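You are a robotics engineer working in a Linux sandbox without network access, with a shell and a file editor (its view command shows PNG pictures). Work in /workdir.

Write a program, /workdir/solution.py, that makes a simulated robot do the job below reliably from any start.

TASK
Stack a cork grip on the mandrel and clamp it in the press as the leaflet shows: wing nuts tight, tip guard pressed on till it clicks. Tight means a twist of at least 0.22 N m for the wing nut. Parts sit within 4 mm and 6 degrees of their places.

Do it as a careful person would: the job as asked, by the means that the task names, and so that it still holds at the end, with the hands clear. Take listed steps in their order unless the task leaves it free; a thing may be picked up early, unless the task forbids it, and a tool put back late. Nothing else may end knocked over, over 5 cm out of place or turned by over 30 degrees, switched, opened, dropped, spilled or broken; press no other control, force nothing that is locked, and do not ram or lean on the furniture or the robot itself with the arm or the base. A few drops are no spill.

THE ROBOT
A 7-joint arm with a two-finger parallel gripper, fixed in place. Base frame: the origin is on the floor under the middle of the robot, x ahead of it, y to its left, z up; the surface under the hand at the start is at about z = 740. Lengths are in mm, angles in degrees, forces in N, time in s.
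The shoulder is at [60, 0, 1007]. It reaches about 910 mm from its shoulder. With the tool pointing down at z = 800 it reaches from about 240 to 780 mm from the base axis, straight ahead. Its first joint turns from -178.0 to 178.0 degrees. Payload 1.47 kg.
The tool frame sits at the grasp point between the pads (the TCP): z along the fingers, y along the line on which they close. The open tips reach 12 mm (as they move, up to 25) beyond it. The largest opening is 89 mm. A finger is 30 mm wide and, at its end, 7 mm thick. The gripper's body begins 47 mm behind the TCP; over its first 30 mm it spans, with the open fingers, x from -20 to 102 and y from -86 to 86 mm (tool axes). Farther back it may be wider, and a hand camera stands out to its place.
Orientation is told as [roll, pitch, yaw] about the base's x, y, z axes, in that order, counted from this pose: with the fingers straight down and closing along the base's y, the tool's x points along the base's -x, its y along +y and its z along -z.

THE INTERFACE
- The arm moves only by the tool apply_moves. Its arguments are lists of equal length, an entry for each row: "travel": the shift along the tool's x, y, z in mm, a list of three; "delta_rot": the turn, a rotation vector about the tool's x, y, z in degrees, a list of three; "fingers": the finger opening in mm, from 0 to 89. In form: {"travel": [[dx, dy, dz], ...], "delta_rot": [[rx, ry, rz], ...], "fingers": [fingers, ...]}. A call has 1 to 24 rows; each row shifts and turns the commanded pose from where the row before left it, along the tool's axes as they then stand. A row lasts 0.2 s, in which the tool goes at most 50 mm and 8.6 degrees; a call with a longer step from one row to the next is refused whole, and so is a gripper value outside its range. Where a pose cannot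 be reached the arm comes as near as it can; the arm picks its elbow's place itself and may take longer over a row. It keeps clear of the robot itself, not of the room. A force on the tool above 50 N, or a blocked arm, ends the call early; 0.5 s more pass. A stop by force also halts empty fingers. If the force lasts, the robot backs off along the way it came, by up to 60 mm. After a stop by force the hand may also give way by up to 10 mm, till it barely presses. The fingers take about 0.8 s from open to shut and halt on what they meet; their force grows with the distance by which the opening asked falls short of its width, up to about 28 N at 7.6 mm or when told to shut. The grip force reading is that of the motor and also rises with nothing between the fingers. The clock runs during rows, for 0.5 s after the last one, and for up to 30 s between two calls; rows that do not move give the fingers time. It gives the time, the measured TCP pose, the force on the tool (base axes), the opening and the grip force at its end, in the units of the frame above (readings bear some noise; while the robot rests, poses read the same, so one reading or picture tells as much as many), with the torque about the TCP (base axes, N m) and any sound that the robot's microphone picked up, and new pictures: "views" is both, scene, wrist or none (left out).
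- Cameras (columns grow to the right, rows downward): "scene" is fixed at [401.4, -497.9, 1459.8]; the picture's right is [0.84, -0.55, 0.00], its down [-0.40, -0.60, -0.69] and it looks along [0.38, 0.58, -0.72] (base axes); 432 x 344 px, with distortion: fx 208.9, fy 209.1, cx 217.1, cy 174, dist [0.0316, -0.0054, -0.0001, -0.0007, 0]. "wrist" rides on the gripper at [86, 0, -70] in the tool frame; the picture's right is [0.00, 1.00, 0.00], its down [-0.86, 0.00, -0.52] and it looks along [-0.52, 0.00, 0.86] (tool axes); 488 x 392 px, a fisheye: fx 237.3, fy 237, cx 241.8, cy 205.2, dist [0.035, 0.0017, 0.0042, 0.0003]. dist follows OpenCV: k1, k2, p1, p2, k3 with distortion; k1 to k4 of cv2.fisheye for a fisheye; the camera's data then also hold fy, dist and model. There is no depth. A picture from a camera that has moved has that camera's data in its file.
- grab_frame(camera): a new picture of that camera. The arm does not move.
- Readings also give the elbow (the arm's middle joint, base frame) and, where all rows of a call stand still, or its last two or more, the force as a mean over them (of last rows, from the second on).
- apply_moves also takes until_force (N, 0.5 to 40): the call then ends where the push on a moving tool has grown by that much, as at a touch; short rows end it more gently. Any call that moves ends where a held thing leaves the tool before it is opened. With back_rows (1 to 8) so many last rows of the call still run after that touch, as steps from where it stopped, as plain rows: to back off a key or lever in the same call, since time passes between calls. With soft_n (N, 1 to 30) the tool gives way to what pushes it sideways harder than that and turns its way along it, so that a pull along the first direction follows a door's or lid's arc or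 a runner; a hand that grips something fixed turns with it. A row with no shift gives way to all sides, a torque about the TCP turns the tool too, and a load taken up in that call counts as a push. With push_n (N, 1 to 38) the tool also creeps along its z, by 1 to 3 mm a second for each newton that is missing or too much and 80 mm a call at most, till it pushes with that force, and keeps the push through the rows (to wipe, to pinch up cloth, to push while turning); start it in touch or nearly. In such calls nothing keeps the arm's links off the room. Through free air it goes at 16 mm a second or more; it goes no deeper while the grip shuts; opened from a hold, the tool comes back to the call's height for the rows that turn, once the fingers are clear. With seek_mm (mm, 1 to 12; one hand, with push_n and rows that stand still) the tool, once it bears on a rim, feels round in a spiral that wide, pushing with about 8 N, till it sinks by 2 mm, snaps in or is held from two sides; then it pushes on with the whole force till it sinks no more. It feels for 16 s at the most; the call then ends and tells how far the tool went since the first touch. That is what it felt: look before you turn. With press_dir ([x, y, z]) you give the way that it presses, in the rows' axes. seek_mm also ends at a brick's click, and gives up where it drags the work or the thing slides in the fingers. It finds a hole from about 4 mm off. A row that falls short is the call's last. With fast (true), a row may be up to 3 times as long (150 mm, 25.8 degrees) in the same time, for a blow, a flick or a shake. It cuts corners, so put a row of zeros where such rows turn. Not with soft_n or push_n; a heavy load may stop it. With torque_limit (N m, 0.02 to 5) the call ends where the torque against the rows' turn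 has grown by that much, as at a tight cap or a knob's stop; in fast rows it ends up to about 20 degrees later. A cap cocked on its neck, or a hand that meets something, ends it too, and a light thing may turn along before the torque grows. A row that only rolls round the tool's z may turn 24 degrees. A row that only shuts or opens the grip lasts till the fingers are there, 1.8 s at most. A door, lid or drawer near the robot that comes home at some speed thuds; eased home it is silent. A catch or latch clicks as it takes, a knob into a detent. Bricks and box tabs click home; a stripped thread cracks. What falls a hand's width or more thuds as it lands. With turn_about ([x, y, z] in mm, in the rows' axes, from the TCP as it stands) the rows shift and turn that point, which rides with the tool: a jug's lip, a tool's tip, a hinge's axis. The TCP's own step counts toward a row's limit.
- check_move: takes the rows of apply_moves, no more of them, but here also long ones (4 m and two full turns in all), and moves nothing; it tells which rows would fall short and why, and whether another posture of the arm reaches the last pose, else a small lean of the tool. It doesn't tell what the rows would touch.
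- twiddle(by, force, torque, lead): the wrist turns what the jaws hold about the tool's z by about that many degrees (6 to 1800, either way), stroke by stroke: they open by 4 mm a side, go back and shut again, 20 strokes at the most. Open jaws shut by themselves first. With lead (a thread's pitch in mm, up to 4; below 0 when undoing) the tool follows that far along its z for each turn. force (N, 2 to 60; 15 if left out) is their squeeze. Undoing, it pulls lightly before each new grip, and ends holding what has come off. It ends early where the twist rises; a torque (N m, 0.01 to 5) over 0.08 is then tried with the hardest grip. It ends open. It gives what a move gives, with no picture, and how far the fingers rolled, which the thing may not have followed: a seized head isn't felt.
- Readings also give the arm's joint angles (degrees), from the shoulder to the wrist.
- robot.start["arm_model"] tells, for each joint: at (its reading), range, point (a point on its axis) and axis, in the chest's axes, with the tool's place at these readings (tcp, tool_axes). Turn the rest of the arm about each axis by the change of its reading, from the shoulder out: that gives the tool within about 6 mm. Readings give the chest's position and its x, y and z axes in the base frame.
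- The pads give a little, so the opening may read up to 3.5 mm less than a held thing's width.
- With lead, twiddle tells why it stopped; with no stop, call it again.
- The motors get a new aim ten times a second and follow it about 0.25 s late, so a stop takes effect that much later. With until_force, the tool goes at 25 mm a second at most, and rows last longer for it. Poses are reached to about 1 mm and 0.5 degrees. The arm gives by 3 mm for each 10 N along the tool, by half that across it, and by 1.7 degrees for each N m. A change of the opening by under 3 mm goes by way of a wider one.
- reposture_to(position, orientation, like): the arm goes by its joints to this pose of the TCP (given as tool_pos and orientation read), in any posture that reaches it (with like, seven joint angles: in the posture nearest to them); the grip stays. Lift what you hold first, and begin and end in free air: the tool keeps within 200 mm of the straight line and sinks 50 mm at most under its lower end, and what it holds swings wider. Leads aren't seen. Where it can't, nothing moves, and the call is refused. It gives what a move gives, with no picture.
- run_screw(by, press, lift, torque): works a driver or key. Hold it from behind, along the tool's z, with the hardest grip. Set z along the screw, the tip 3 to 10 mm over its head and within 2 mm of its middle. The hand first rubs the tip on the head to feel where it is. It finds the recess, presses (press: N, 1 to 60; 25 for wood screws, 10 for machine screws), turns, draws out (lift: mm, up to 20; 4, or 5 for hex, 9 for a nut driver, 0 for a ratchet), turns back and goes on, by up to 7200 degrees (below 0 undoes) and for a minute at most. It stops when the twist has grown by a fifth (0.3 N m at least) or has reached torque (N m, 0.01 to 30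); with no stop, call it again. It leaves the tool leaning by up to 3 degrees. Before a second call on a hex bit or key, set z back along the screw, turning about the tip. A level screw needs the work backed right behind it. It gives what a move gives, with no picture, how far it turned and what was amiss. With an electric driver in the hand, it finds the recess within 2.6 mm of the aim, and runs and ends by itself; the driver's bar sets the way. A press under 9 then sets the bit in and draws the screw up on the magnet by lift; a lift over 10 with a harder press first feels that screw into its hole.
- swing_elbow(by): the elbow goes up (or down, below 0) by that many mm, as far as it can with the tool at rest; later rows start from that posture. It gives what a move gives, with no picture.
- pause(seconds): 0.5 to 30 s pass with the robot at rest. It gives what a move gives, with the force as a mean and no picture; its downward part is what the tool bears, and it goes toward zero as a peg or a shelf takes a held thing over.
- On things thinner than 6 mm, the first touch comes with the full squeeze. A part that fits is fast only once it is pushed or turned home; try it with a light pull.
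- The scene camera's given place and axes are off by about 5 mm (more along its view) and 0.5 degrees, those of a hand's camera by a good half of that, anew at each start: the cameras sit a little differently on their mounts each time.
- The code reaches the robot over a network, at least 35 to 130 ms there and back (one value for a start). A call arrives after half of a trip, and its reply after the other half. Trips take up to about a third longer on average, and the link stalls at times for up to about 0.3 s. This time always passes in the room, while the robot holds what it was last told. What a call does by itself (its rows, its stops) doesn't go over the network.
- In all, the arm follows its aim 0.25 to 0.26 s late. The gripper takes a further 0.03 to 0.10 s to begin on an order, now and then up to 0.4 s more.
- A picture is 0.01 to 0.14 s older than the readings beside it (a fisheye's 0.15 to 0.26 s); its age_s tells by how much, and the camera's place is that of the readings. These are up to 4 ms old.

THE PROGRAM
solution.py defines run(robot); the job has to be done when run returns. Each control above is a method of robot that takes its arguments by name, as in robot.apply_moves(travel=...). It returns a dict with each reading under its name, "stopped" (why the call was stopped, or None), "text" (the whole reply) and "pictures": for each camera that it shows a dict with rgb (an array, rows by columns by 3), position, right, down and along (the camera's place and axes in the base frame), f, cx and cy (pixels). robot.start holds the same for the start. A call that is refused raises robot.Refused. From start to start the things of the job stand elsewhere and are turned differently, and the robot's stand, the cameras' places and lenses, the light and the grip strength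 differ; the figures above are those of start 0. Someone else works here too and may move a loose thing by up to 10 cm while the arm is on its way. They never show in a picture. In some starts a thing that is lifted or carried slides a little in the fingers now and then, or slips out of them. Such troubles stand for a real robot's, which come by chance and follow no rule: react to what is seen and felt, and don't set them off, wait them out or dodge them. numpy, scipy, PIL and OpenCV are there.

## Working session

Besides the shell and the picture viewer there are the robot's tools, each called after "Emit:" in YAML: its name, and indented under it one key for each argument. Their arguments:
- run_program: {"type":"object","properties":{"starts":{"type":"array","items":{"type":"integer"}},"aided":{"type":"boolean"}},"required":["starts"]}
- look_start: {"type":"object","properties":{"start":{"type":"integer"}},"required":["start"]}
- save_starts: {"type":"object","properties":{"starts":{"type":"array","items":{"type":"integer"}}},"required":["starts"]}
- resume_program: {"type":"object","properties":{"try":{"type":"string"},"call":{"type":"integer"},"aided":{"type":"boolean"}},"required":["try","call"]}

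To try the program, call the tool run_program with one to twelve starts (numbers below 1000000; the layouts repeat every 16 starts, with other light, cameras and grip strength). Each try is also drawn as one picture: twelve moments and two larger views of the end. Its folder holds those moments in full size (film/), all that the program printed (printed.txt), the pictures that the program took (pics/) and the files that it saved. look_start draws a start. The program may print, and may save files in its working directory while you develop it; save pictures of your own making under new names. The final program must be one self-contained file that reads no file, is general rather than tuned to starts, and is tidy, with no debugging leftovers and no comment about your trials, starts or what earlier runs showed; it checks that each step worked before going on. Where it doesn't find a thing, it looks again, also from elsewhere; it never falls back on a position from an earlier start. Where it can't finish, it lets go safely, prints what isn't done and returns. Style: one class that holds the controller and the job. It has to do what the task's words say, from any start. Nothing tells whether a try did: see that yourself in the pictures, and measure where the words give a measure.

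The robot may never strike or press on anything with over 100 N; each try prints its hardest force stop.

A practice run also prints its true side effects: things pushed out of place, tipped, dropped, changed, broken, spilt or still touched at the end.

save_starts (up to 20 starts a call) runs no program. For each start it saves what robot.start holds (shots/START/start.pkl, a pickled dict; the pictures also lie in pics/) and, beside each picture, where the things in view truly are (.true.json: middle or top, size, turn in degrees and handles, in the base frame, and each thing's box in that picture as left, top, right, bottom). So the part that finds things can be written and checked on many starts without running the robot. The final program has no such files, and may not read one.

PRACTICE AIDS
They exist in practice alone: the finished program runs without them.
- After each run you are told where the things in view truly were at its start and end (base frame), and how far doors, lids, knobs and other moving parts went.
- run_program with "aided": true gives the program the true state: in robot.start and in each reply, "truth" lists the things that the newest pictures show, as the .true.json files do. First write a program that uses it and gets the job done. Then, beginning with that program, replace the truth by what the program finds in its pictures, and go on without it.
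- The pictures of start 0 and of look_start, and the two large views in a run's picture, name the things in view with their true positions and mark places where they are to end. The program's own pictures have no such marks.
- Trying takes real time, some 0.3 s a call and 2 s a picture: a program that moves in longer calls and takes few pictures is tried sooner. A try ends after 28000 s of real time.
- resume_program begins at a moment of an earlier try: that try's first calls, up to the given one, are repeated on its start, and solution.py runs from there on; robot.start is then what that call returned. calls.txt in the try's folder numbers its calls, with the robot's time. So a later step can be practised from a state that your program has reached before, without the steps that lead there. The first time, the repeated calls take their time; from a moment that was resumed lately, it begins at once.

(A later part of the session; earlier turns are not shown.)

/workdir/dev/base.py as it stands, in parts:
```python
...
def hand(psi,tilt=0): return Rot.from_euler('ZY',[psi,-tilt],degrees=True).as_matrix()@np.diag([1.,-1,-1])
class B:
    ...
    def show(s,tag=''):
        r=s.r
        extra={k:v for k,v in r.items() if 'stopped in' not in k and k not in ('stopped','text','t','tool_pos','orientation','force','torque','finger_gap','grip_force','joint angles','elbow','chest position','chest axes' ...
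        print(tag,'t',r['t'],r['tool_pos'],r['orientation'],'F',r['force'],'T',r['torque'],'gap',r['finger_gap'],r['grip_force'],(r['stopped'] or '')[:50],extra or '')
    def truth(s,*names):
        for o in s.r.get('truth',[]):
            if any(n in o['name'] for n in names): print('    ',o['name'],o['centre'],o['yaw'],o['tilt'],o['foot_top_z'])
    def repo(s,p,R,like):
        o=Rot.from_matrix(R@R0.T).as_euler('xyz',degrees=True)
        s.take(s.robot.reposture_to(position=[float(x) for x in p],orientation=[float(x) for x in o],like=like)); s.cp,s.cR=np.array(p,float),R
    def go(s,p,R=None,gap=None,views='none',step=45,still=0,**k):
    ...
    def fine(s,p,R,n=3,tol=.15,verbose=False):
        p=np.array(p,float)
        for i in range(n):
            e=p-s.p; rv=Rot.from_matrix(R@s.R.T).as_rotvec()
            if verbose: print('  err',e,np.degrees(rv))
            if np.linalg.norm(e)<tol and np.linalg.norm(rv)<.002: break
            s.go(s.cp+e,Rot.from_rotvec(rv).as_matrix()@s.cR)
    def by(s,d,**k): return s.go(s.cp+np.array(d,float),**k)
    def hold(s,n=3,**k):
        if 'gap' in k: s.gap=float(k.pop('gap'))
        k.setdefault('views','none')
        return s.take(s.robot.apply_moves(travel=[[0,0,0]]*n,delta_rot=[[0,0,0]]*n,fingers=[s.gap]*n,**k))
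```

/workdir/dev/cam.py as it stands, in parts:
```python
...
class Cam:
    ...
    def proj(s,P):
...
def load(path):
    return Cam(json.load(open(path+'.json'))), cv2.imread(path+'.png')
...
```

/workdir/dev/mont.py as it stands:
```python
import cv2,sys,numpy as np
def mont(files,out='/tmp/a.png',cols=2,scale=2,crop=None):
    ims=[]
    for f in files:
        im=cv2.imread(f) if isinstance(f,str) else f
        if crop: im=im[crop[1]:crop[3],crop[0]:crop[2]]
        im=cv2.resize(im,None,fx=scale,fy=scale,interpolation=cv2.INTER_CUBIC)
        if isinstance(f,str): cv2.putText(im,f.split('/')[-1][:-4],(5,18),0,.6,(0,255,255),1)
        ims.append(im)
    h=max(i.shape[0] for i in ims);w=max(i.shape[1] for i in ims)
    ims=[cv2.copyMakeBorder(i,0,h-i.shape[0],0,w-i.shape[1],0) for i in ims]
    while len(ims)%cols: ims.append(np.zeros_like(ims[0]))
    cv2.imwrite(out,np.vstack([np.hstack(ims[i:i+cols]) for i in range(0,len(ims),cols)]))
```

View /tmp/a.png

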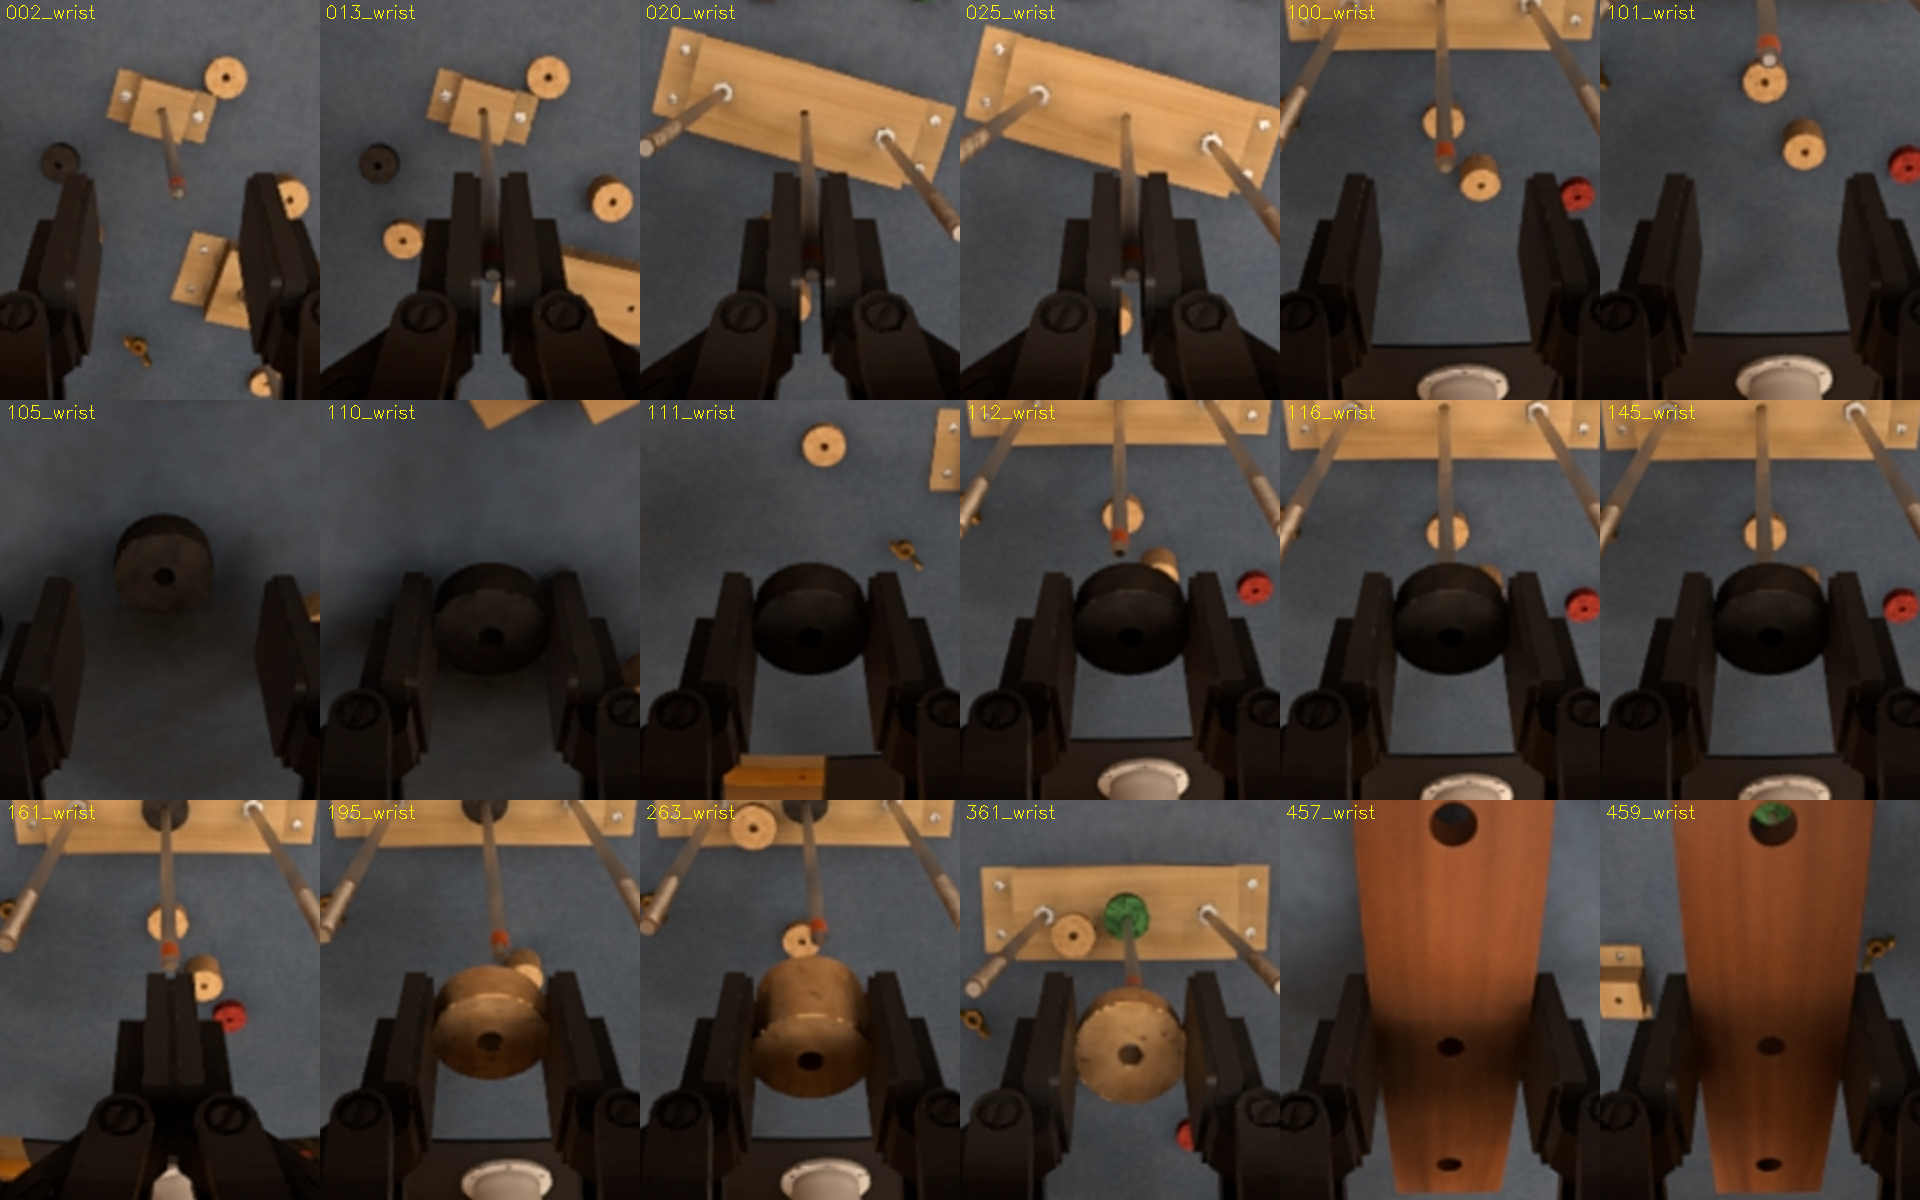

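```bash
cd /workdir; head -12 runs/008_start0/printed.txt | cut -c1-200; grep -A1 closed runs/008_start0/printed.txt | cut -c1-130 | grep -v '^--'; sed -n 126,134p runs/008_start0/calls.txt; cd dev; cat > side.py <<'EOF'
from cam import *; import copy
from scipy.spatial.transform import Rotation as Rot
x=np.load('/tmp/x0.npy')
def adj(c,x=x):
    c=copy.copy(c); c.p=c.p+x[:3]@c.R; c.R=Rot.from_rotvec(x[3:6],degrees=True).as_matrix()@c.R
    return c
def side(f,P,zs,w=15,res=.1,u=None,gain=1.5):
    c,im=load(f); c=adj(c); P=np.array(P,float)
    if u is None: d=P-c.p[:2]; d/=np.linalg.norm(d); u=np.array([d[1],-d[0]])
    a,z=np.meshgrid(np.arange(-w,w,res),np.arange(zs[1],zs[0],-res))
    Q=np.stack([P[0]+a*u[0],P[1]+a*u[1],z],-1)
    o=cv2.remap(cv2.convertScaleAbs(im,alpha=gain),c.proj(Q).astype(np.float32),None,cv2.INTER_CUBIC)
    n=int(round(5/res)); o[::n,::5]=(0,255,0); o[::5,::n]=(0,255,0); return o
if __name__=='__main__':
    A=[side('../runs/007_start0/pics/%03d_wrist'%i,(600.4,29.4),(925,965)) for i in (100,101,112)]+[side('../runs/004_start0/pics/%03d_wrist'%i,(600,89.3),(910,950)) for i in (9,11)]+[side('../runs/004_start0/pics/036_wrist',(306.3,-232.3),(730,770))]
    u=np.array([np.cos(np.radians(52)),np.sin(np.radians(52))])
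    B=[side('../runs/004_start0/pics/%03d_wrist'%i,(508,159.2),(730,770),w=30,u=u,gain=2.5) for i in (24,)]
    c,im=load('../runs/004_start0/pics/020_wrist'); B.append(cv2.resize(cv2.convertScaleAbs(im[195:265,195:300],alpha=2.5),(600,400),interpolation=cv2.INTER_CUBIC))
    c,im=load('../runs/003_start0/pics/009_wrist'); B.append(cv2.resize(cv2.convertScaleAbs(im[0:70,140:245],alpha=1.5),(600,400),interpolation=cv2.INTER_CUBIC))
    cv2.imwrite('/tmp/a.png',np.vstack([np.hstack(A),np.hstack(B)]))
EOF
python side.py
```

```text
closed t 168.3 [419.5, -95.5, 765.9] [0.0, 0.0, -179.9] F [-0.6, 0.7, 0.2] T [0.04, 0.0, -0.01] gap 0.0 21.2  {'mean force': [-0.01, 0.02, 0.02]}
[-1.2  0.  25.9]
(0, 0) ring [601.1  28.9 958.8]
(1.2, 0) ring [601.7  30.  959. ]
(-1.2, 0) ring [598.5  29.9 959. ]
(0, 1.2) ring [600.2   30.11 958.7 ]
(0, -1.2) ring [600.8  28.7 959.2]
   down t 194.6 [602.0, 29.0, 979.3] [0.0, 0.3, -179.9] F [-0.5, -0.5, 1.3] T [0.02, -0.01, -0.03] gap 0.0 20.7 stopped in row 4: the force on the tool changed by 
    ring [600.94  29.   953.39]
open t 195.9 [601.8, 29.2, 978.8] [-0.2, 0.1, -179.8] F [-0.2, 0.5, -0.3] T [0.0, 0.0, -0.01] gap 42.3 0.1  {'mean force': [0.12, 0.07, 0.18]}
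closed t 205.4 [497.7, 27.7, 765.7] [0.3, 0.1, 89.9] F [0.6, 0.0, 0.1] T [-0.03, -0.03, 0.02] gap 30.6 27.4  {'mean force': [-0.16, 0.13, -0.16]}
[ 0.66  0.   25.7 ]
closed t 168.3 [419.5, -95.5, 765.9] [0.0, 0.0, -179.9] F [-0.6, 0.7, 0.2] T [0.04, 0.0, -0.01] gap 0.0 21.2  {'mean force': [-0.0
[-1.2  0.  25.9]
closed t 205.4 [497.7, 27.7, 765.7] [0.3, 0.1, 89.9] F [0.6, 0.0, 0.1] T [-0.03, -0.03, 0.02] gap 30.6 27.4  {'mean force': [-0.16
[ 0.66  0.   25.7 ]
closed t 241.4 [606.2, 231.6, 765.5] [0.0, 0.1, -180.0] F [0.3, 0.8, 1.1] T [-0.02, -0.02, -0.01] gap 30.6 28.3  {'mean force': [-
[ 0.26  0.   25.5 ]
closed t 278.1 [443.7, -3.6, 772.6] [0.0, 0.1, -179.9] F [-0.2, 0.5, -0.1] T [0.01, 0.01, -0.01] gap 31.0 27.6  {'mean force': [-0
[ 0.54  0.   32.6 ]
closed t 314.1 [722.0, -28.7, 766.9] [0.1, -0.2, -89.9] F [0.1, 0.2, 0.4] T [0.05, 0.02, -0.01] gap 30.5 27.3  {'mean force': [0.1
[-0.2  0.  26.9]
closed t 353.3 [688.4, 81.4, 773.1] [0.1, 0.1, -180.0] F [-0.4, 0.5, -0.4] T [0.0, 0.01, 0.0] gap 31.6 27.7  {'mean force': [0.04,
[ 0.54  0.   33.1 ]
closed t 389.3 [766.8, 156.8, 769.3] [0.3, 20.1, 140.4] F [0.4, 0.1, -1.4] T [0.0, 0.02, 0.0] gap 30.9 28.1  {'mean force': [-0.11
[-10.91   0.    27.2 ]
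closed t 428.9 [643.7, -375.1, 765.1] [0.2, 0.0, 150.3] F [0.4, 0.9, -0.3] T [0.01, 0.04, 0.0] gap 31.3 28.0  {'mean force': [-0.2
[-0.91  0.   25.1 ]
closed t 466.6 [673.9, 347.3, 767.0] [0.2, 5.2, -152.8] F [0.2, 0.6, 0.2] T [0.0, 0.01, -0.03] gap 31.4 27.6  {'mean force': [-0.0
[ 0.22  0.   27.13]
closed t 506.3 [522.2, -184.2, 767.4] [0.3, 0.1, -168.2] F [-0.6, -0.3, 1.0] T [-0.02, 0.13, -0.04] gap 40.1 27.7  {'mean force': 
[-1.54  0.   27.4 ]
126 160.8 s apply_moves
127 162.5 s apply_moves
128 164.4 s apply_moves
129 166.4 s apply_moves
130 167.2 s apply_moves
131 168.3 s apply_moves
132 169.2 s apply_moves
133 170.8 s apply_moves
134 172.7 s apply_moves
```

View /tmp/a.png

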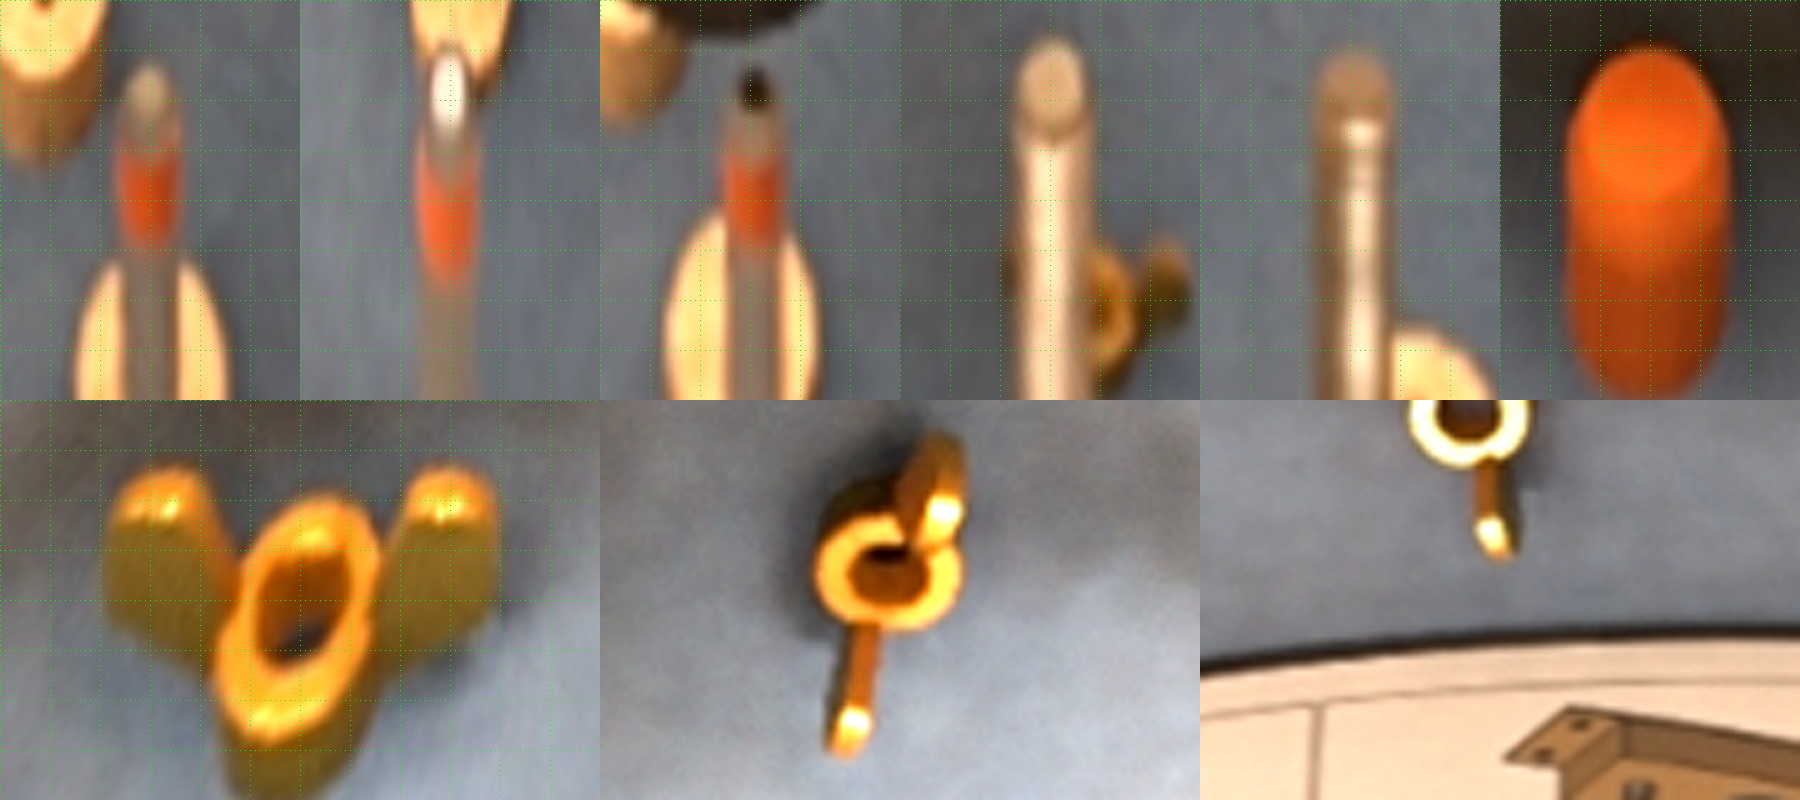

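```bash
cd /workdir/dev; cat > band.py <<'EOF'
def band(c,im,xy,z=948.7):
    uv=c.proj([xy[0],xy[1],z]); x,y=int(uv[0]),int(uv[1]); s=13
    w=im[y-s:y+s+1,x-s:x+s+1].astype(float)+4
    o=np.log(w[...,2]/w[...,1]); m=np.clip(o-(o.max()*.6),0,None)
    Y,X=np.mgrid[y-s:y+s+1,x-s:x+s+1]
    uv=np.array([(X*m).sum(),(Y*m).sum()])/m.sum()
    p=c.hit(uv,z); d=p-c.p; d[2]=0; d/=np.linalg.norm(d)
    return p+d*2.5
EOF
python - <<'EOF'
from side import *
exec(open('band.py').read())
np.set_printoptions(precision=2,suppress=True)
for r,i in [('007',98),('007',100),('007',101),('007',112),('007',150),('007',151),('008',161),('008',195),('008',263)]:
    c,im=load(f'../runs/{r}_start0/pics/{i:03d}_wrist'); print(i,band(adj(c),im,(600.4,29.4)))
from mont import *
mont(['../runs/008_start0/pics/152_wrist.png','../runs/008_start0/pics/154_wrist.png'],scale=1)
print(x)
EOF
```

```text
98 [599.74  29.68 948.7 ]
100 [600.26  29.39 948.7 ]
101 [600.25  29.12 948.7 ]
112 [600.37  29.87 948.7 ]
150 [600.58  29.27 948.7 ]
151 [600.83  29.62 948.7 ]
161 [600.62  29.32 948.7 ]
195 [600.51  25.61 948.7 ]
263 [602.25  26.   948.7 ]
[-1.98  2.37 -7.57  0.13 -0.18 -0.27 -0.04]
```

View /tmp/a.png

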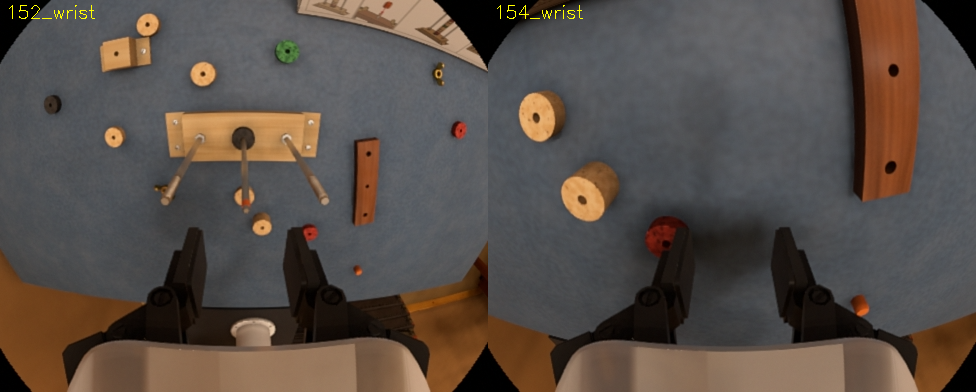

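```bash
cd /workdir; cat > dev/exp.py <<'EOF'
XC=np.array([-1.98,2.37,-7.57,0.13,-0.18,-0.27])
def view(b):
    d=b.r['pictures']['wrist']; c=Cam(d); c.p=c.p+XC[:3]@c.R; c.R=Rot.from_rotvec(XC[3:6],degrees=True).as_matrix()@c.R
    return c,d['rgb'][...,::-1]
def grasp_pose(xy,psi,th,low=741.5,tip=24.5):
    R=hand(psi,th); c=min(15,2/max(np.tan(np.radians(th)),1e-3))
    h=np.array([np.cos(np.radians(psi)),np.sin(np.radians(psi)),0])
    return np.array([xy[0],xy[1],low])-c*h-R@np.array([-15,0,tip]),R
EOF
cat dev/cam.py dev/base.py dev/band.py dev/exp.py > solution.py; cat >> solution.py <<'EOF'
def run(robot):
    t0=time.time()
    b=B(robot,45.)
    T=np.array([600.4,29.6,955.]); top=765+12.7
    for xy,psi,th,h,name in [((418.3,-94.5),0,0,12.7,'red'),((497.2,27),-90,0,12.7,'plain'),((606.5,232.2),0,0,12.7,'plain'),((444.3,-3.8),0,0,25.4,'long'),((721,-29),90,0,12.7,'green'),((689,82),0,0,25.4,'long'),((766.8,158.2),-40,20,12.7,'plain'),((643,-374.5),-30,0,12.7,'red'),((676.4,348.3),27,5,12.7,'black')]:
        for k in range(3):
            g,R=grasp_pose(xy,psi,th,741.5 if h<20 else 748)
            up=g+[0,0,225]; r=np.hypot(up[0]-60,up[1]); 
            if r>640: up[:2]=[60+(up[0]-60)*640/r,up[1]*640/r]
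            if k==0: b.go(up,R,gap=44)
            b.go(g+[0,0,45],R,views='wrist',still=2)
            c=min([o['centre'][:2] for o in b.r['truth'] if name in o['name']],key=lambda c:np.hypot(c[0]-xy[0],c[1]-xy[1]))
            if np.hypot(c[0]-xy[0],c[1]-xy[1])<3: break
            xy=(c[0]+.3,c[1]-.6); print('moved',xy); psi=-60
        b.go(g,R,until_force=6); b.fine(g,R,n=1)
        b.hold(1,gap=0); b.show('closed')
        off=b.R.T@(np.array([*xy,740])-b.p); off[1]=0; print(off)
        b.by([0,0,35]); b.go(up,R); R=hand(0,th)
        b.go(T+[-10,0,30]-R@off,R,views='wrist',still=2)
        T[:2]=band(*view(b),T)[:2]; print('tip',T)
        for d in [(0,0),(1.2,0),(-1.2,0),(0,1.2),(0,-1.2)]:
            p=T+[d[0],d[1],4]-R@off
            b.go(p,R); b.fine(p,R,n=1); print(d,'ring',b.p+b.R@off)
            b.by([0,0,-10],step=1.5,until_force=2)
            if (b.p+b.R@off)[2]<952: break
            b.by([0,0,5])
        else: return
        b.by([0,0,max(top+.5,955-42-h)-(b.p+b.R@off)[2]],step=4,until_force=4); b.show('   down');  print('    ring',b.p+b.R@off)
        b.hold(1,gap=42); b.show('open'); top+=h
        b.go([b.cp[0],b.cp[1],995])
    R=hand(0)
    b.go([560,30,995],R,views='both',still=2); b.truth('ring','mandrel')
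    g,R=grasp_pose((520.8,-184.8),11.7,0,742)
    b.go(g+[0,0,225],R,gap=54); b.go(g+[0,0,60],R,views='wrist',still=2); b.go(g,R,until_force=6); b.fine(g,R,n=1)
    b.hold(1,gap=0); b.show('closed'); off=b.R.T@(np.array([520.8,-184.8,740])-b.p); off[1]=0; print(off)
    b.by([0,0,35],views='wrist',still=2); b.go(g+[0,0,240],R); R=hand(-90)
    b.go(T+[0,0,20]-R@off,R,views='wrist',still=2); b.show(); b.truth('bar')
    p=T+[0,0,4]-R@off
    b.go(p,R); b.fine(p,R,n=2); b.hold(views='wrist')
    b.by([0,0,-12],step=1.5,until_force=3,views='wrist'); b.show('   down');  print('    bar',b.p+b.R@off); b.truth('bar','mandrel')
    p=np.array([600.1,29.4,946])-R@off
    b.go(p,R); b.fine(p,R,n=2); 
    b.by([0,0,-32],step=1.5,until_force=4,views='wrist'); b.show('   down');  print('    bar',b.p+b.R@off); b.truth('bar','mandrel')
    print(time.time()-t0)
EOF
```

```text
(no output)
```

Emit:
resume_program:
  try: "runs/007_start0"
  call: 126
  aided: true

```text
start 0: the program ran to its end; ended at 398 s after 162 calls; force stops 0; side effects: grip ring is still touched; picture: runs/009_start0/film.png
truly, at the start (base frame, mm): steel mandrel middle [731.0, 198.0, 851.0], turned 90.0 degrees; black cork ring middle [664.0, 267.0, 746.0], turned -89.0 degrees; red cork ring middle [643.0, -374.0, 746.0], turned -79.0 degrees; plain cork ring middle [766.0, 159.0, 746.0], turned 92.0 degrees; plain cork ring middle [497.0, 28.0, 746.0], turned -106.0 degrees; long cork ring middle [689.0, 83.0, 753.0], turned 4.0 degrees; green cork ring middle [721.0, -28.0, 746.0], turned 134.0 degrees; long cork ring middle [444.0, -3.0, 753.0], turned -173.0 degrees; plain cork ring middle [606.0, 233.0, 746.0], turned -105.0 degrees; red cork ring middle [418.0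, -94.0, 746.0], turned -139.0 degrees; black cork ring middle [676.0, 349.0, 746.0], turned 50.0 degrees; press bar middle [521.0, -184.0, 747.0], turned 12.0 degrees; wing nut middle [508.0, 160.0, 750.0], turned 52.0 degrees; wing nut middle [730.0, -289.0, 750.0], turned 12.0 degrees; tip guard middle [306.0, -232.0, 749.0], turned 137.0 degrees
truly, at the end (base frame, mm): steel mandrel middle [600.0, 30.0, 849.0], turned 91.0 degrees; black cork ring middle [600.0, 30.0, 771.0], turned -53.0 degrees; red cork ring middle [600.0, 30.0, 885.0], turned -46.0 degrees; plain cork ring middle [491.0, -177.0, 761.0], turned 161.0 degrees; plain cork ring middle [600.0, 30.0, 797.0], turned -5.0 degrees; long cork ring middle [600.0, 30.0, 866.0], turned 10.0 degrees; green cork ring middle [600.0, 30.0, 847.0], turned 46.0 degrees; long cork ring middle [600.0, 30.0, 828.0], turned -166.0 degrees; plain cork ring middle [600.0, 30.0, 809.0], turned -106.0 degrees; red cork ring middle [600.0, 30.0, 784.0], turned -95.0 degrees; black cork ring middle [606.0, 29.0, 967.0], turned 23.0 degrees; press bar middle [521.0, -184.0, 747.0], turned 12.0 degrees; wing nut middle [508.0, 160.0, 750.0], turned 52.0 degrees; wing nut middle [730.0, -289.0, 750.0], turned 12.0 degrees; tip guard middle [306.0, -232.0, 749.0], turned 137.0 degrees; cork grip leaflet middle [869.0, -254.0, 873.0], turned -91.0 degrees
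.2  {'mean force': [0.3, -0.15, -0.09]}
[ 0.61  0.   26.1 ]
tip [600.46  29.83 955.  ]
(0, 0) ring [601.5   29.85 958.6 ]
(1.2, 0) ring [601.12  29.59 958.89]
(-1.2, 0) ring [599.9   29.66 958.7 ]
   down t 294.9 [598.8, 30.1, 926.1] [0.1, 0.2, -179.9] F [-1.1, -1.2, 0.2] T [-0.01, 0.03, -0.01] gap 30.5 27.8  
    ring [599.5   30.06 900.  ]
open t 295.8 [598.7, 30.2, 926.2] [0.1, 0.2, -179.9] F [0.2, -0.3, -0.6] T [-0.01, -0.05, -0.04] gap 42.3 0.1  {'mean force': [-0.14, 0.08, 0.18]}
closed t 304.6 [689.6, 81.8, 773.0] [-0.1, 0.0, 180.0] F [-0.6, -0.3, 0.4] T [-0.04, -0.01, 0.0] gap 31.6 27.8  {'mean force': [0.02, 0.02, -0.03]}
[-0.6  0.  33. ]
tip [600.33  29.78 955.  ]
(0, 0) ring [600.46  30.13 959.8 ]
   down t 317.5 [599.4, 29.7, 919.7] [0.3, 0.1, -180.0] F [-0.2, 0.1, -0.9] T [0.0, 0.02, -0.01] gap 31.6 27.9  
    ring [598.86  29.53 886.7 ]
open t 318.4 [599.3, 29.3, 921.0] [0.3, 0.1, 180.0] F [0.5, 0.7, 0.8] T [-0.03, -0.01, -0.01] gap 41.4 0.0  {'mean force': [-0.18, 0.23, 0.09]}
closed t 327.8 [767.1, 158.1, 770.0] [0.1, 20.3, 140.2] F [-0.4, 0.4, 0.5] T [-0.01, -0.01, -0.02] gap 30.7 27.9  {'mean force': [0.19, 0.06, -0.21]}
[-10.68   0.    28.03]
tip [599.62  29.38 955.  ]
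(0, 0) ring [599.6  29.4 957.6]
   down t 338.6 [600.9, 29.0, 981.2] [0.1, 20.5, -179.7] F [0.4, 0.4, 1.1] T [-0.02, 0.01, 0.01] gap 30.7 27.5 stopped in row 3: the force on the tool changed by 
    ring [600.71  28.95 951.2 ]
open t 339.5 [600.2, 29.5, 981.1] [-0.2, 20.1, -179.8] F [0.1, 0.2, 1.2] T [-0.04, 0.0, -0.03] gap 42.0 0.1  {'mean force': [0.09, -0.06, -0.25], 'heard': 'thud'}
closed t 350.5 [642.7, -374.8, 766.8] [0.2, 0.1, 150.0] F [-0.1, 0.3, 0.4] T [0.01, 0.01, -0.02] gap 30.6 28.2  {'mean force': [-0.05, -0.06, 0.23]}
[ 0.06  0.   26.8 ]
tip [600.29  29.44 955.  ]
(0, 0) ring [601.06  29.51 959.6 ]
   down t 362.5 [600.6, 29.2, 926.7] [0.2, 0.1, -179.9] F [0.3, -0.3, -0.9] T [0.01, -0.01, 0.01] gap 30.6 27.8  
    ring [600.71  29.11 899.9 ]
open t 363.4 [601.6, 28.4, 927.0] [0.2, 0.2, -180.0] F [0.5, -0.6, -0.9] T [0.02, 0.02, -0.01] gap 42.1 0.0  {'mean force': [-0.11, -0.35, 0.04]}
closed t 372.7 [674.6, 347.5, 767.3] [0.1, 4.6, -152.8] F [0.3, 0.3, -0.2] T [-0.01, 0.0, 0.02] gap 31.7 27.7  {'mean force': [-0.03, -0.15, 0.29]}
[-0.23  0.   27.37]
tip [605.74  30.09 955.  ]
(0, 0) ring [605.12  30.49 957.5 ]
(1.2, 0) ring [607.65  30.5  959.22]
(-1.2, 0) ring [604.51  29.56 958.71]
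(0, 1.2) ring [605.55  31.68 958.82]
(0, -1.2) ring [605.61  28.86 959.01]
```

```bash
cd /workdir; ls runs/009_start0/pics | grep png | tr '\n' ' '; grep -n -E "^(31[6-9]|32[0-9]|33[0-9])|  ?3[123][0-9]\.[0-9] s" runs/009_start0/calls.txt | tr '\n' ';'; grep -E "^tip|^\(|moved" runs/009_start0/printed.txt; python -c "
import sys;sys.path.insert(0,'dev')
from mont import *;import glob
v=sorted(glob.glob('runs/009_start0/pics/*wrist.png'))
mont(v[-10:],cols=5,scale=2.3,crop=(160,120,320,340))
"
```

```text
153_scene.png 153_wrist.png 155_wrist.png 156_wrist.png 157_wrist.png 164_wrist.png 182_wrist.png 189_wrist.png 198_wrist.png 205_wrist.png 214_wrist.png 220_wrist.png 233_wrist.png 240_wrist.png 257_wrist.png 264_wrist.png 273_wrist.png 279_wrist.png 288_wrist.png 295_wrist.png 303_wrist.png 310_wrist.png 226:226 310.1 s apply_moves;227:227 311.0 s apply_moves;228:228 311.8 s apply_moves;229:229 313.7 s apply_moves;230:230 317.5 s apply_moves;231:231 318.4 s apply_moves;232:232 319.4 s apply_moves;233:233 321.3 s apply_moves;234:234 323.2 s apply_moves;235:235 325.6 s apply_moves;236:236 326.3 s apply_moves;237:237 327.8 s apply_moves;238:238 328.6 s apply_moves;239:239 331.0 s apply_moves;240:240 333.7 s apply_moves;241:241 334.6 s apply_moves;242:242 335.4 s apply_moves;243:243 337.5 s apply_moves;244:244 338.6 s apply_moves;245:245 339.5 s apply_moves;moved (399.3, -46.6)
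moved (393.3, -31.6)
tip [600.62  29.4  955.  ]
(0, 0) ring [600.6   28.89 959.6 ]
(1.2, 0) ring [601.67  29.16 957.9 ]
(-1.2, 0) ring [600.49  29.76 958.2 ]
tip [600.13  29.86 955.  ]
(0, 0) ring [599.3   30.25 958.4 ]
tip [600.79  29.67 955.  ]
(0, 0) ring [600.26  30.61 959.3 ]
tip [600.33  30.16 955.  ]
(0, 0) ring [600.34  31.13 959.4 ]
(1.2, 0) ring [601.24  30.93 959.2 ]
tip [600.46  29.83 955.  ]
(0, 0) ring [601.5   29.85 958.6 ]
(1.2, 0) ring [601.12  29.59 958.89]
(-1.2, 0) ring [599.9   29.66 958.7 ]
tip [600.33  29.78 955.  ]
(0, 0) ring [600.46  30.13 959.8 ]
tip [599.62  29.38 955.  ]
(0, 0) ring [599.6  29.4 957.6]
tip [600.29  29.44 955.  ]
(0, 0) ring [601.06  29.51 959.6 ]
tip [605.74  30.09 955.  ]
(0, 0) ring [605.12  30.49 957.5 ]
(1.2, 0) ring [607.65  30.5  959.22]
(-1.2, 0) ring [604.51  29.56 958.71]
(0, 1.2) ring [605.55  31.68 958.82]
(0, -1.2) ring [605.61  28.86 959.01]
```

View /tmp/a.png

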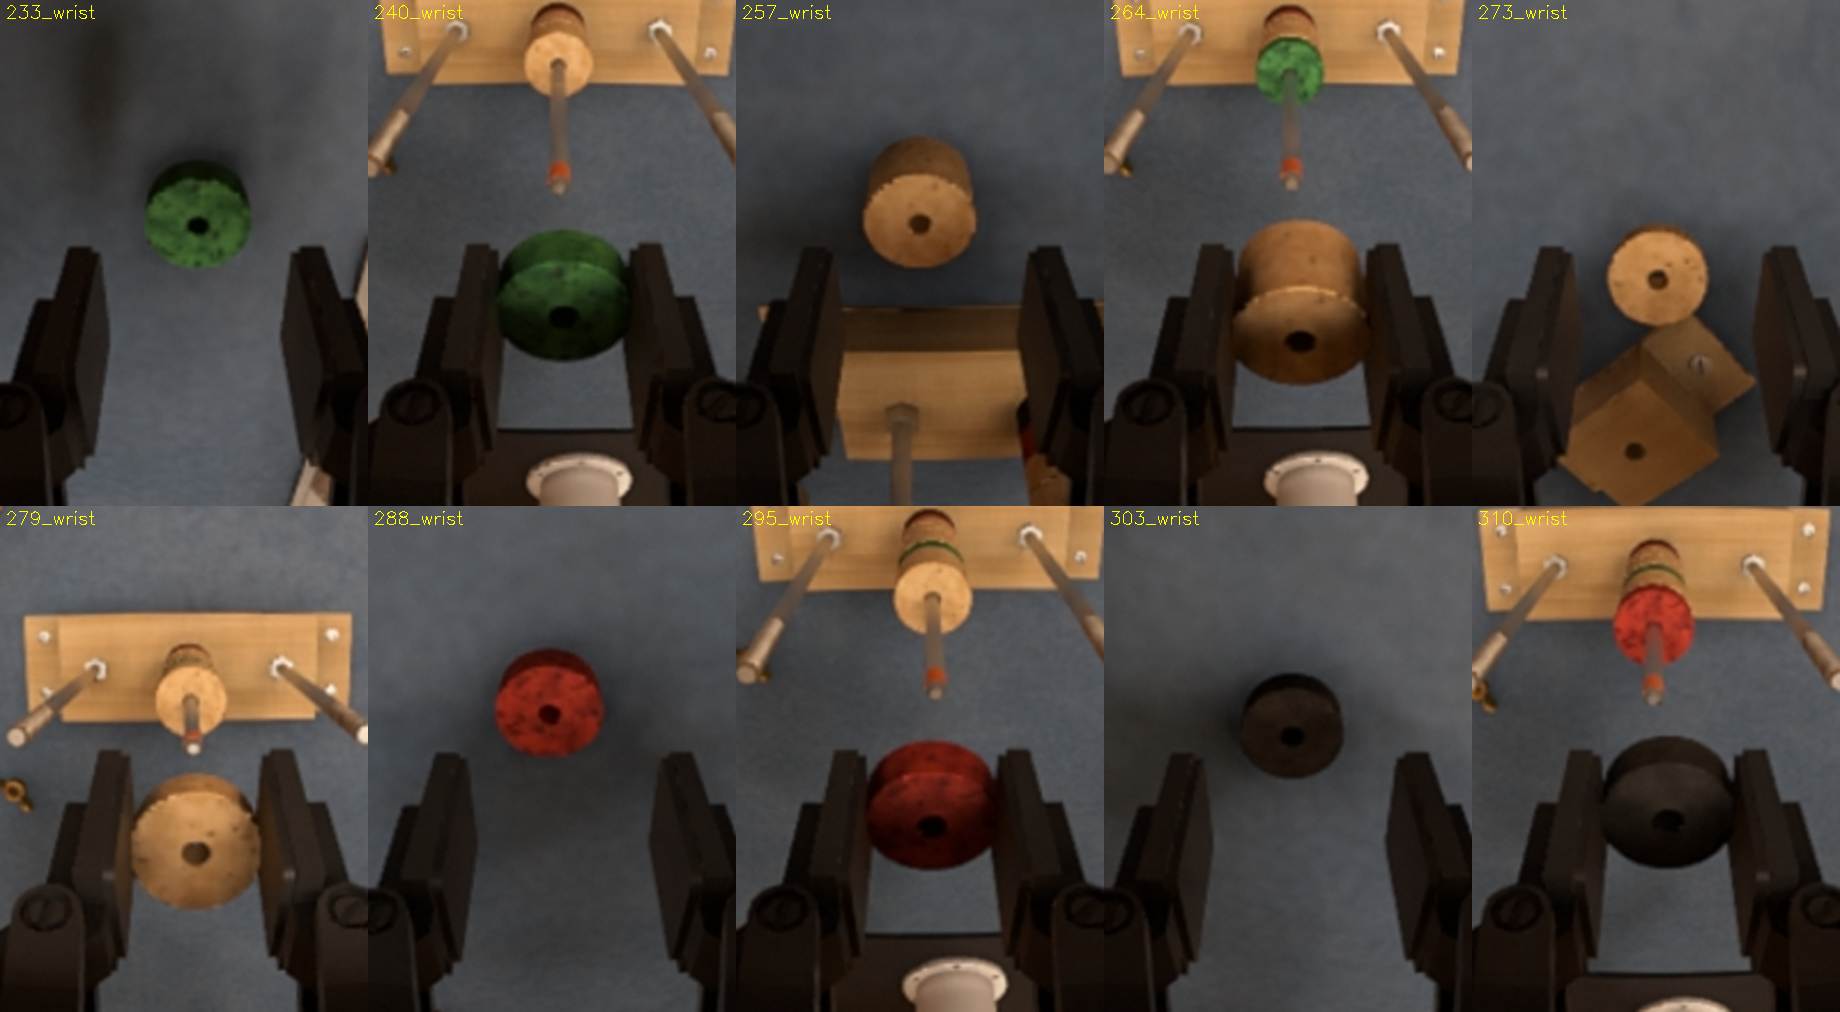

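```bash
cd /workdir; cat dev/cam.py dev/base.py > solution.py; cat >> solution.py <<'EOF'
def run(robot):
    b=B(robot); R=hand(0)
    b.repo([450,0,1120],R,[0,-10,0,100,0,90,0])
    P=np.array([600,30,1000.]); b.go(P,R,still=2); log=[]
    def rec(tag):
        e=b.p-b.cp; a=np.degrees(Rot.from_matrix(b.R@b.cR.T).as_rotvec()); print(tag,b.cp-P,'err',e,a,b.r['joint angles'])
    rec('start')
    for i in range(3): b.hold(2); rec('hold')
    for i in range(10): b.by([.2,0,0]); rec('x')
    for i in range(10): b.by([0,.2,0]); rec('y')
    rng=np.random.default_rng(0)
    for size in (1.5,3,8):
        for i in range(5):
            b.go(P+[0,0,size]+[rng.normal(),rng.normal(),0]); b.go(P); rec('from %g'%size)
    for st in (.5,1,2.5):
        b.go(P+[0,0,5]); b.go(P)
        for i in range(4): b.by([0,0,-5],step=st,until_force=3); rec('down %g'%st)
EOF
```

```text
(no output)
```

Emit:
run_program:
  starts: [0]
  aided: true

```text
start 0: the program ran to its end; ended at 71 s after 73 calls; force stops 0; side effects: none; picture: runs/010_start0/film.png
truly, at the start (base frame, mm): steel mandrel middle [731.0, 198.0, 851.0], turned 90.0 degrees; black cork ring middle [664.0, 267.0, 746.0], turned -89.0 degrees; red cork ring middle [643.0, -374.0, 746.0], turned -79.0 degrees; plain cork ring middle [766.0, 159.0, 746.0], turned 92.0 degrees; plain cork ring middle [497.0, 28.0, 746.0], turned -106.0 degrees; long cork ring middle [689.0, 83.0, 753.0], turned 4.0 degrees; green cork ring middle [721.0, -28.0, 746.0], turned 134.0 degrees; long cork ring middle [444.0, -3.0, 753.0], turned -173.0 degrees; plain cork ring middle [606.0, 233.0, 746.0], turned -105.0 degrees; red cork ring middle [418.0, -94.0, 746.0], turned -139.0 degrees; black cork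 ring middle [676.0, 349.0, 746.0], turned 50.0 degrees; press bar middle [521.0, -184.0, 747.0], turned 12.0 degrees; wing nut middle [508.0, 160.0, 750.0], turned 52.0 degrees; wing nut middle [730.0, -289.0, 750.0], turned 12.0 degrees; tip guard middle [306.0, -232.0, 749.0], turned 137.0 degrees
truly, at the end (base frame, mm): steel mandrel middle [731.0, 198.0, 851.0], turned 90.0 degrees; black cork ring middle [664.0, 267.0, 746.0], turned -89.0 degrees; red cork ring middle [643.0, -374.0, 746.0], turned -79.0 degrees; plain cork ring middle [766.0, 159.0, 746.0], turned 92.0 degrees; plain cork ring middle [497.0, 28.0, 746.0], turned -106.0 degrees; long cork ring middle [689.0, 83.0, 753.0], turned 4.0 degrees; green cork ring middle [721.0, -28.0, 746.0], turned 134.0 degrees; long cork ring middle [444.0, -3.0, 753.0], turned -173.0 degrees; plain cork ring middle [606.0, 233.0, 746.0], turned -105.0 degrees; red cork ring middle [418.0, -94.0, 746.0], turned -139.0 degrees; black cork ring middle [676.0, 349.0, 746.0], turned 50.0 degrees; press bar middle [521.0, -184.0, 747.0], turned 12.0 degrees; wing nut middle [508.0, 160.0, 750.0], turned 52.0 degrees; wing nut middle [730.0, -289.0, 750.0], turned 12.0 degrees; tip guard middle [306.0, -232.0, 749.0], turned 137.0 degrees; cork grip leaflet middle [869.0, -254.0, 873.0], turned -91.0 degrees
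 -0.1, 71.8, 3.2]
from 1.5 [0. 0. 0.] err [-0.2 -0.8 -0.6] [ 0.1  0.2 -0. ] [2.2, 12.7, 0.9, 95.7, -0.1, 71.7, 3.2]
from 1.5 [0. 0. 0.] err [0.3 0.3 0.6] [ 0.1  0.1 -0. ] [2.3, 12.8, 1.0, 95.5, -0.1, 71.9, 3.3]
from 1.5 [0. 0. 0.] err [-0.5 -0.5 -0.2] [ 0.1  0.1 -0. ] [2.2, 12.7, 1.0, 95.8, -0.1, 71.7, 3.2]
from 3 [0. 0. 0.] err [-0.1 -0.5  0.2] [ 0.1  0.1 -0. ] [2.2, 12.7, 0.9, 95.6, -0.1, 71.8, 3.2]
from 3 [0. 0. 0.] err [-0.6 -0.3  0. ] [ 0.1  0.1 -0. ] [2.3, 12.6, 1.0, 95.7, -0.1, 71.7, 3.3]
from 3 [0. 0. 0.] err [-0.1 -1.2 -0.1] [ 0.1  0.1 -0. ] [2.2, 12.7, 0.9, 95.7, -0.1, 71.8, 3.2]
from 3 [0. 0. 0.] err [ 0.  -0.3  0.3] [ 0.1  0.1 -0. ] [2.3, 12.7, 1.0, 95.6, -0.1, 71.8, 3.2]
from 3 [0. 0. 0.] err [ 0.  -0.3 -0.2] [ 0.1  0.1 -0. ] [2.3, 12.7, 1.0, 95.6, -0.1, 71.8, 3.2]
from 8 [0. 0. 0.] err [ 0.8 -0.3  0.3] [ 0.1  0.1 -0. ] [2.3, 12.9, 1.0, 95.4, -0.1, 71.9, 3.3]
from 8 [0. 0. 0.] err [ 1.1 -0.5  0.9] [ 0.1  0.1 -0. ] [2.2, 12.9, 0.9, 95.2, -0.1, 72.0, 3.2]
from 8 [0. 0. 0.] err [ 1.  -0.6  0.5] [ 0.1  0.1 -0. ] [2.2, 12.9, 1.0, 95.3, -0.1, 71.9, 3.2]
from 8 [0. 0. 0.] err [ 0.8 -0.9  0.5] [ 0.1  0.1 -0. ] [2.2, 12.9, 0.9, 95.3, -0.1, 71.9, 3.2]
from 8 [0. 0. 0.] err [ 0.1 -1.4  0.5] [ 0.1  0.1 -0. ] [2.2, 12.7, 0.9, 95.6, -0.1, 71.8, 3.2]
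down 0.5 [ 0.  0. -5.] err [-0.2  0.8  0.4] [ 0.1  0.1 -0. ] [2.3, 12.8, 1.0, 96.3, -0.2, 71.0, 3.4]
down 0.5 [  0.   0. -10.] err [-0.1  0.   0.5] [ 0.1  0.1 -0. ] [2.3, 12.9, 1.0, 96.9, -0.1, 70.3, 3.3]
down 0.5 [  0.   0. -15.] err [-0.3  0.1  0.2] [ 0.1  0.1 -0. ] [2.3, 13.0, 1.0, 97.7, -0.2, 69.4, 3.3]
down 0.5 [  0.   0. -20.] err [ 0.  -0.4 -0.1] [ 0.1  0.1 -0. ] [2.3, 13.3, 1.0, 98.2, -0.2, 68.7, 3.3]
down 1 [ 0.  0. -5.] err [-0.2  0.1 -0.1] [ 0.1  0.2 -0. ] [2.3, 12.8, 1.0, 96.3, -0.1, 71.0, 3.3]
down 1 [  0.   0. -10.] err [ 0.1  0.2 -0.8] [ 0.1  0.1 -0. ] [2.3, 13.0, 1.0, 97.0, -0.2, 70.1, 3.3]
down 1 [  0.   0. -15.] err [-0.4  0.   0.3] [ 0.1  0.1 -0. ] [2.3, 13.0, 1.0, 97.7, -0.1, 69.4, 3.3]
down 1 [  0.   0. -20.] err [ 0.5 -0.6 -0.3] [ 0.1  0.1 -0. ] [2.2, 13.3, 1.0, 98.2, -0.2, 68.6, 3.2]
down 2.5 [ 0.  0. -5.] err [-1.   0.3  0.1] [ 0.1  0.2 -0. ] [2.3, 12.7, 1.0, 96.4, -0.1, 71.0, 3.3]
down 2.5 [  0.   0. -10.] err [-0.4  0.   0.1] [ 0.1  0.1 -0. ] [2.3, 12.9, 1.0, 97.1, -0.1, 70.2, 3.3]
down 2.5 [  0.   0. -15.] err [-0.9  0.5  0.3] [ 0.1  0.1 -0. ] [2.3, 13.0, 1.0, 97.7, -0.2, 69.4, 3.4]
down 2.5 [  0.   0. -20.] err [-0.3  0.   0.2] [ 0.1  0.2 -0. ] [2.3, 13.2, 1.0, 98.2, -0.2, 68.8, 3.3]
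```

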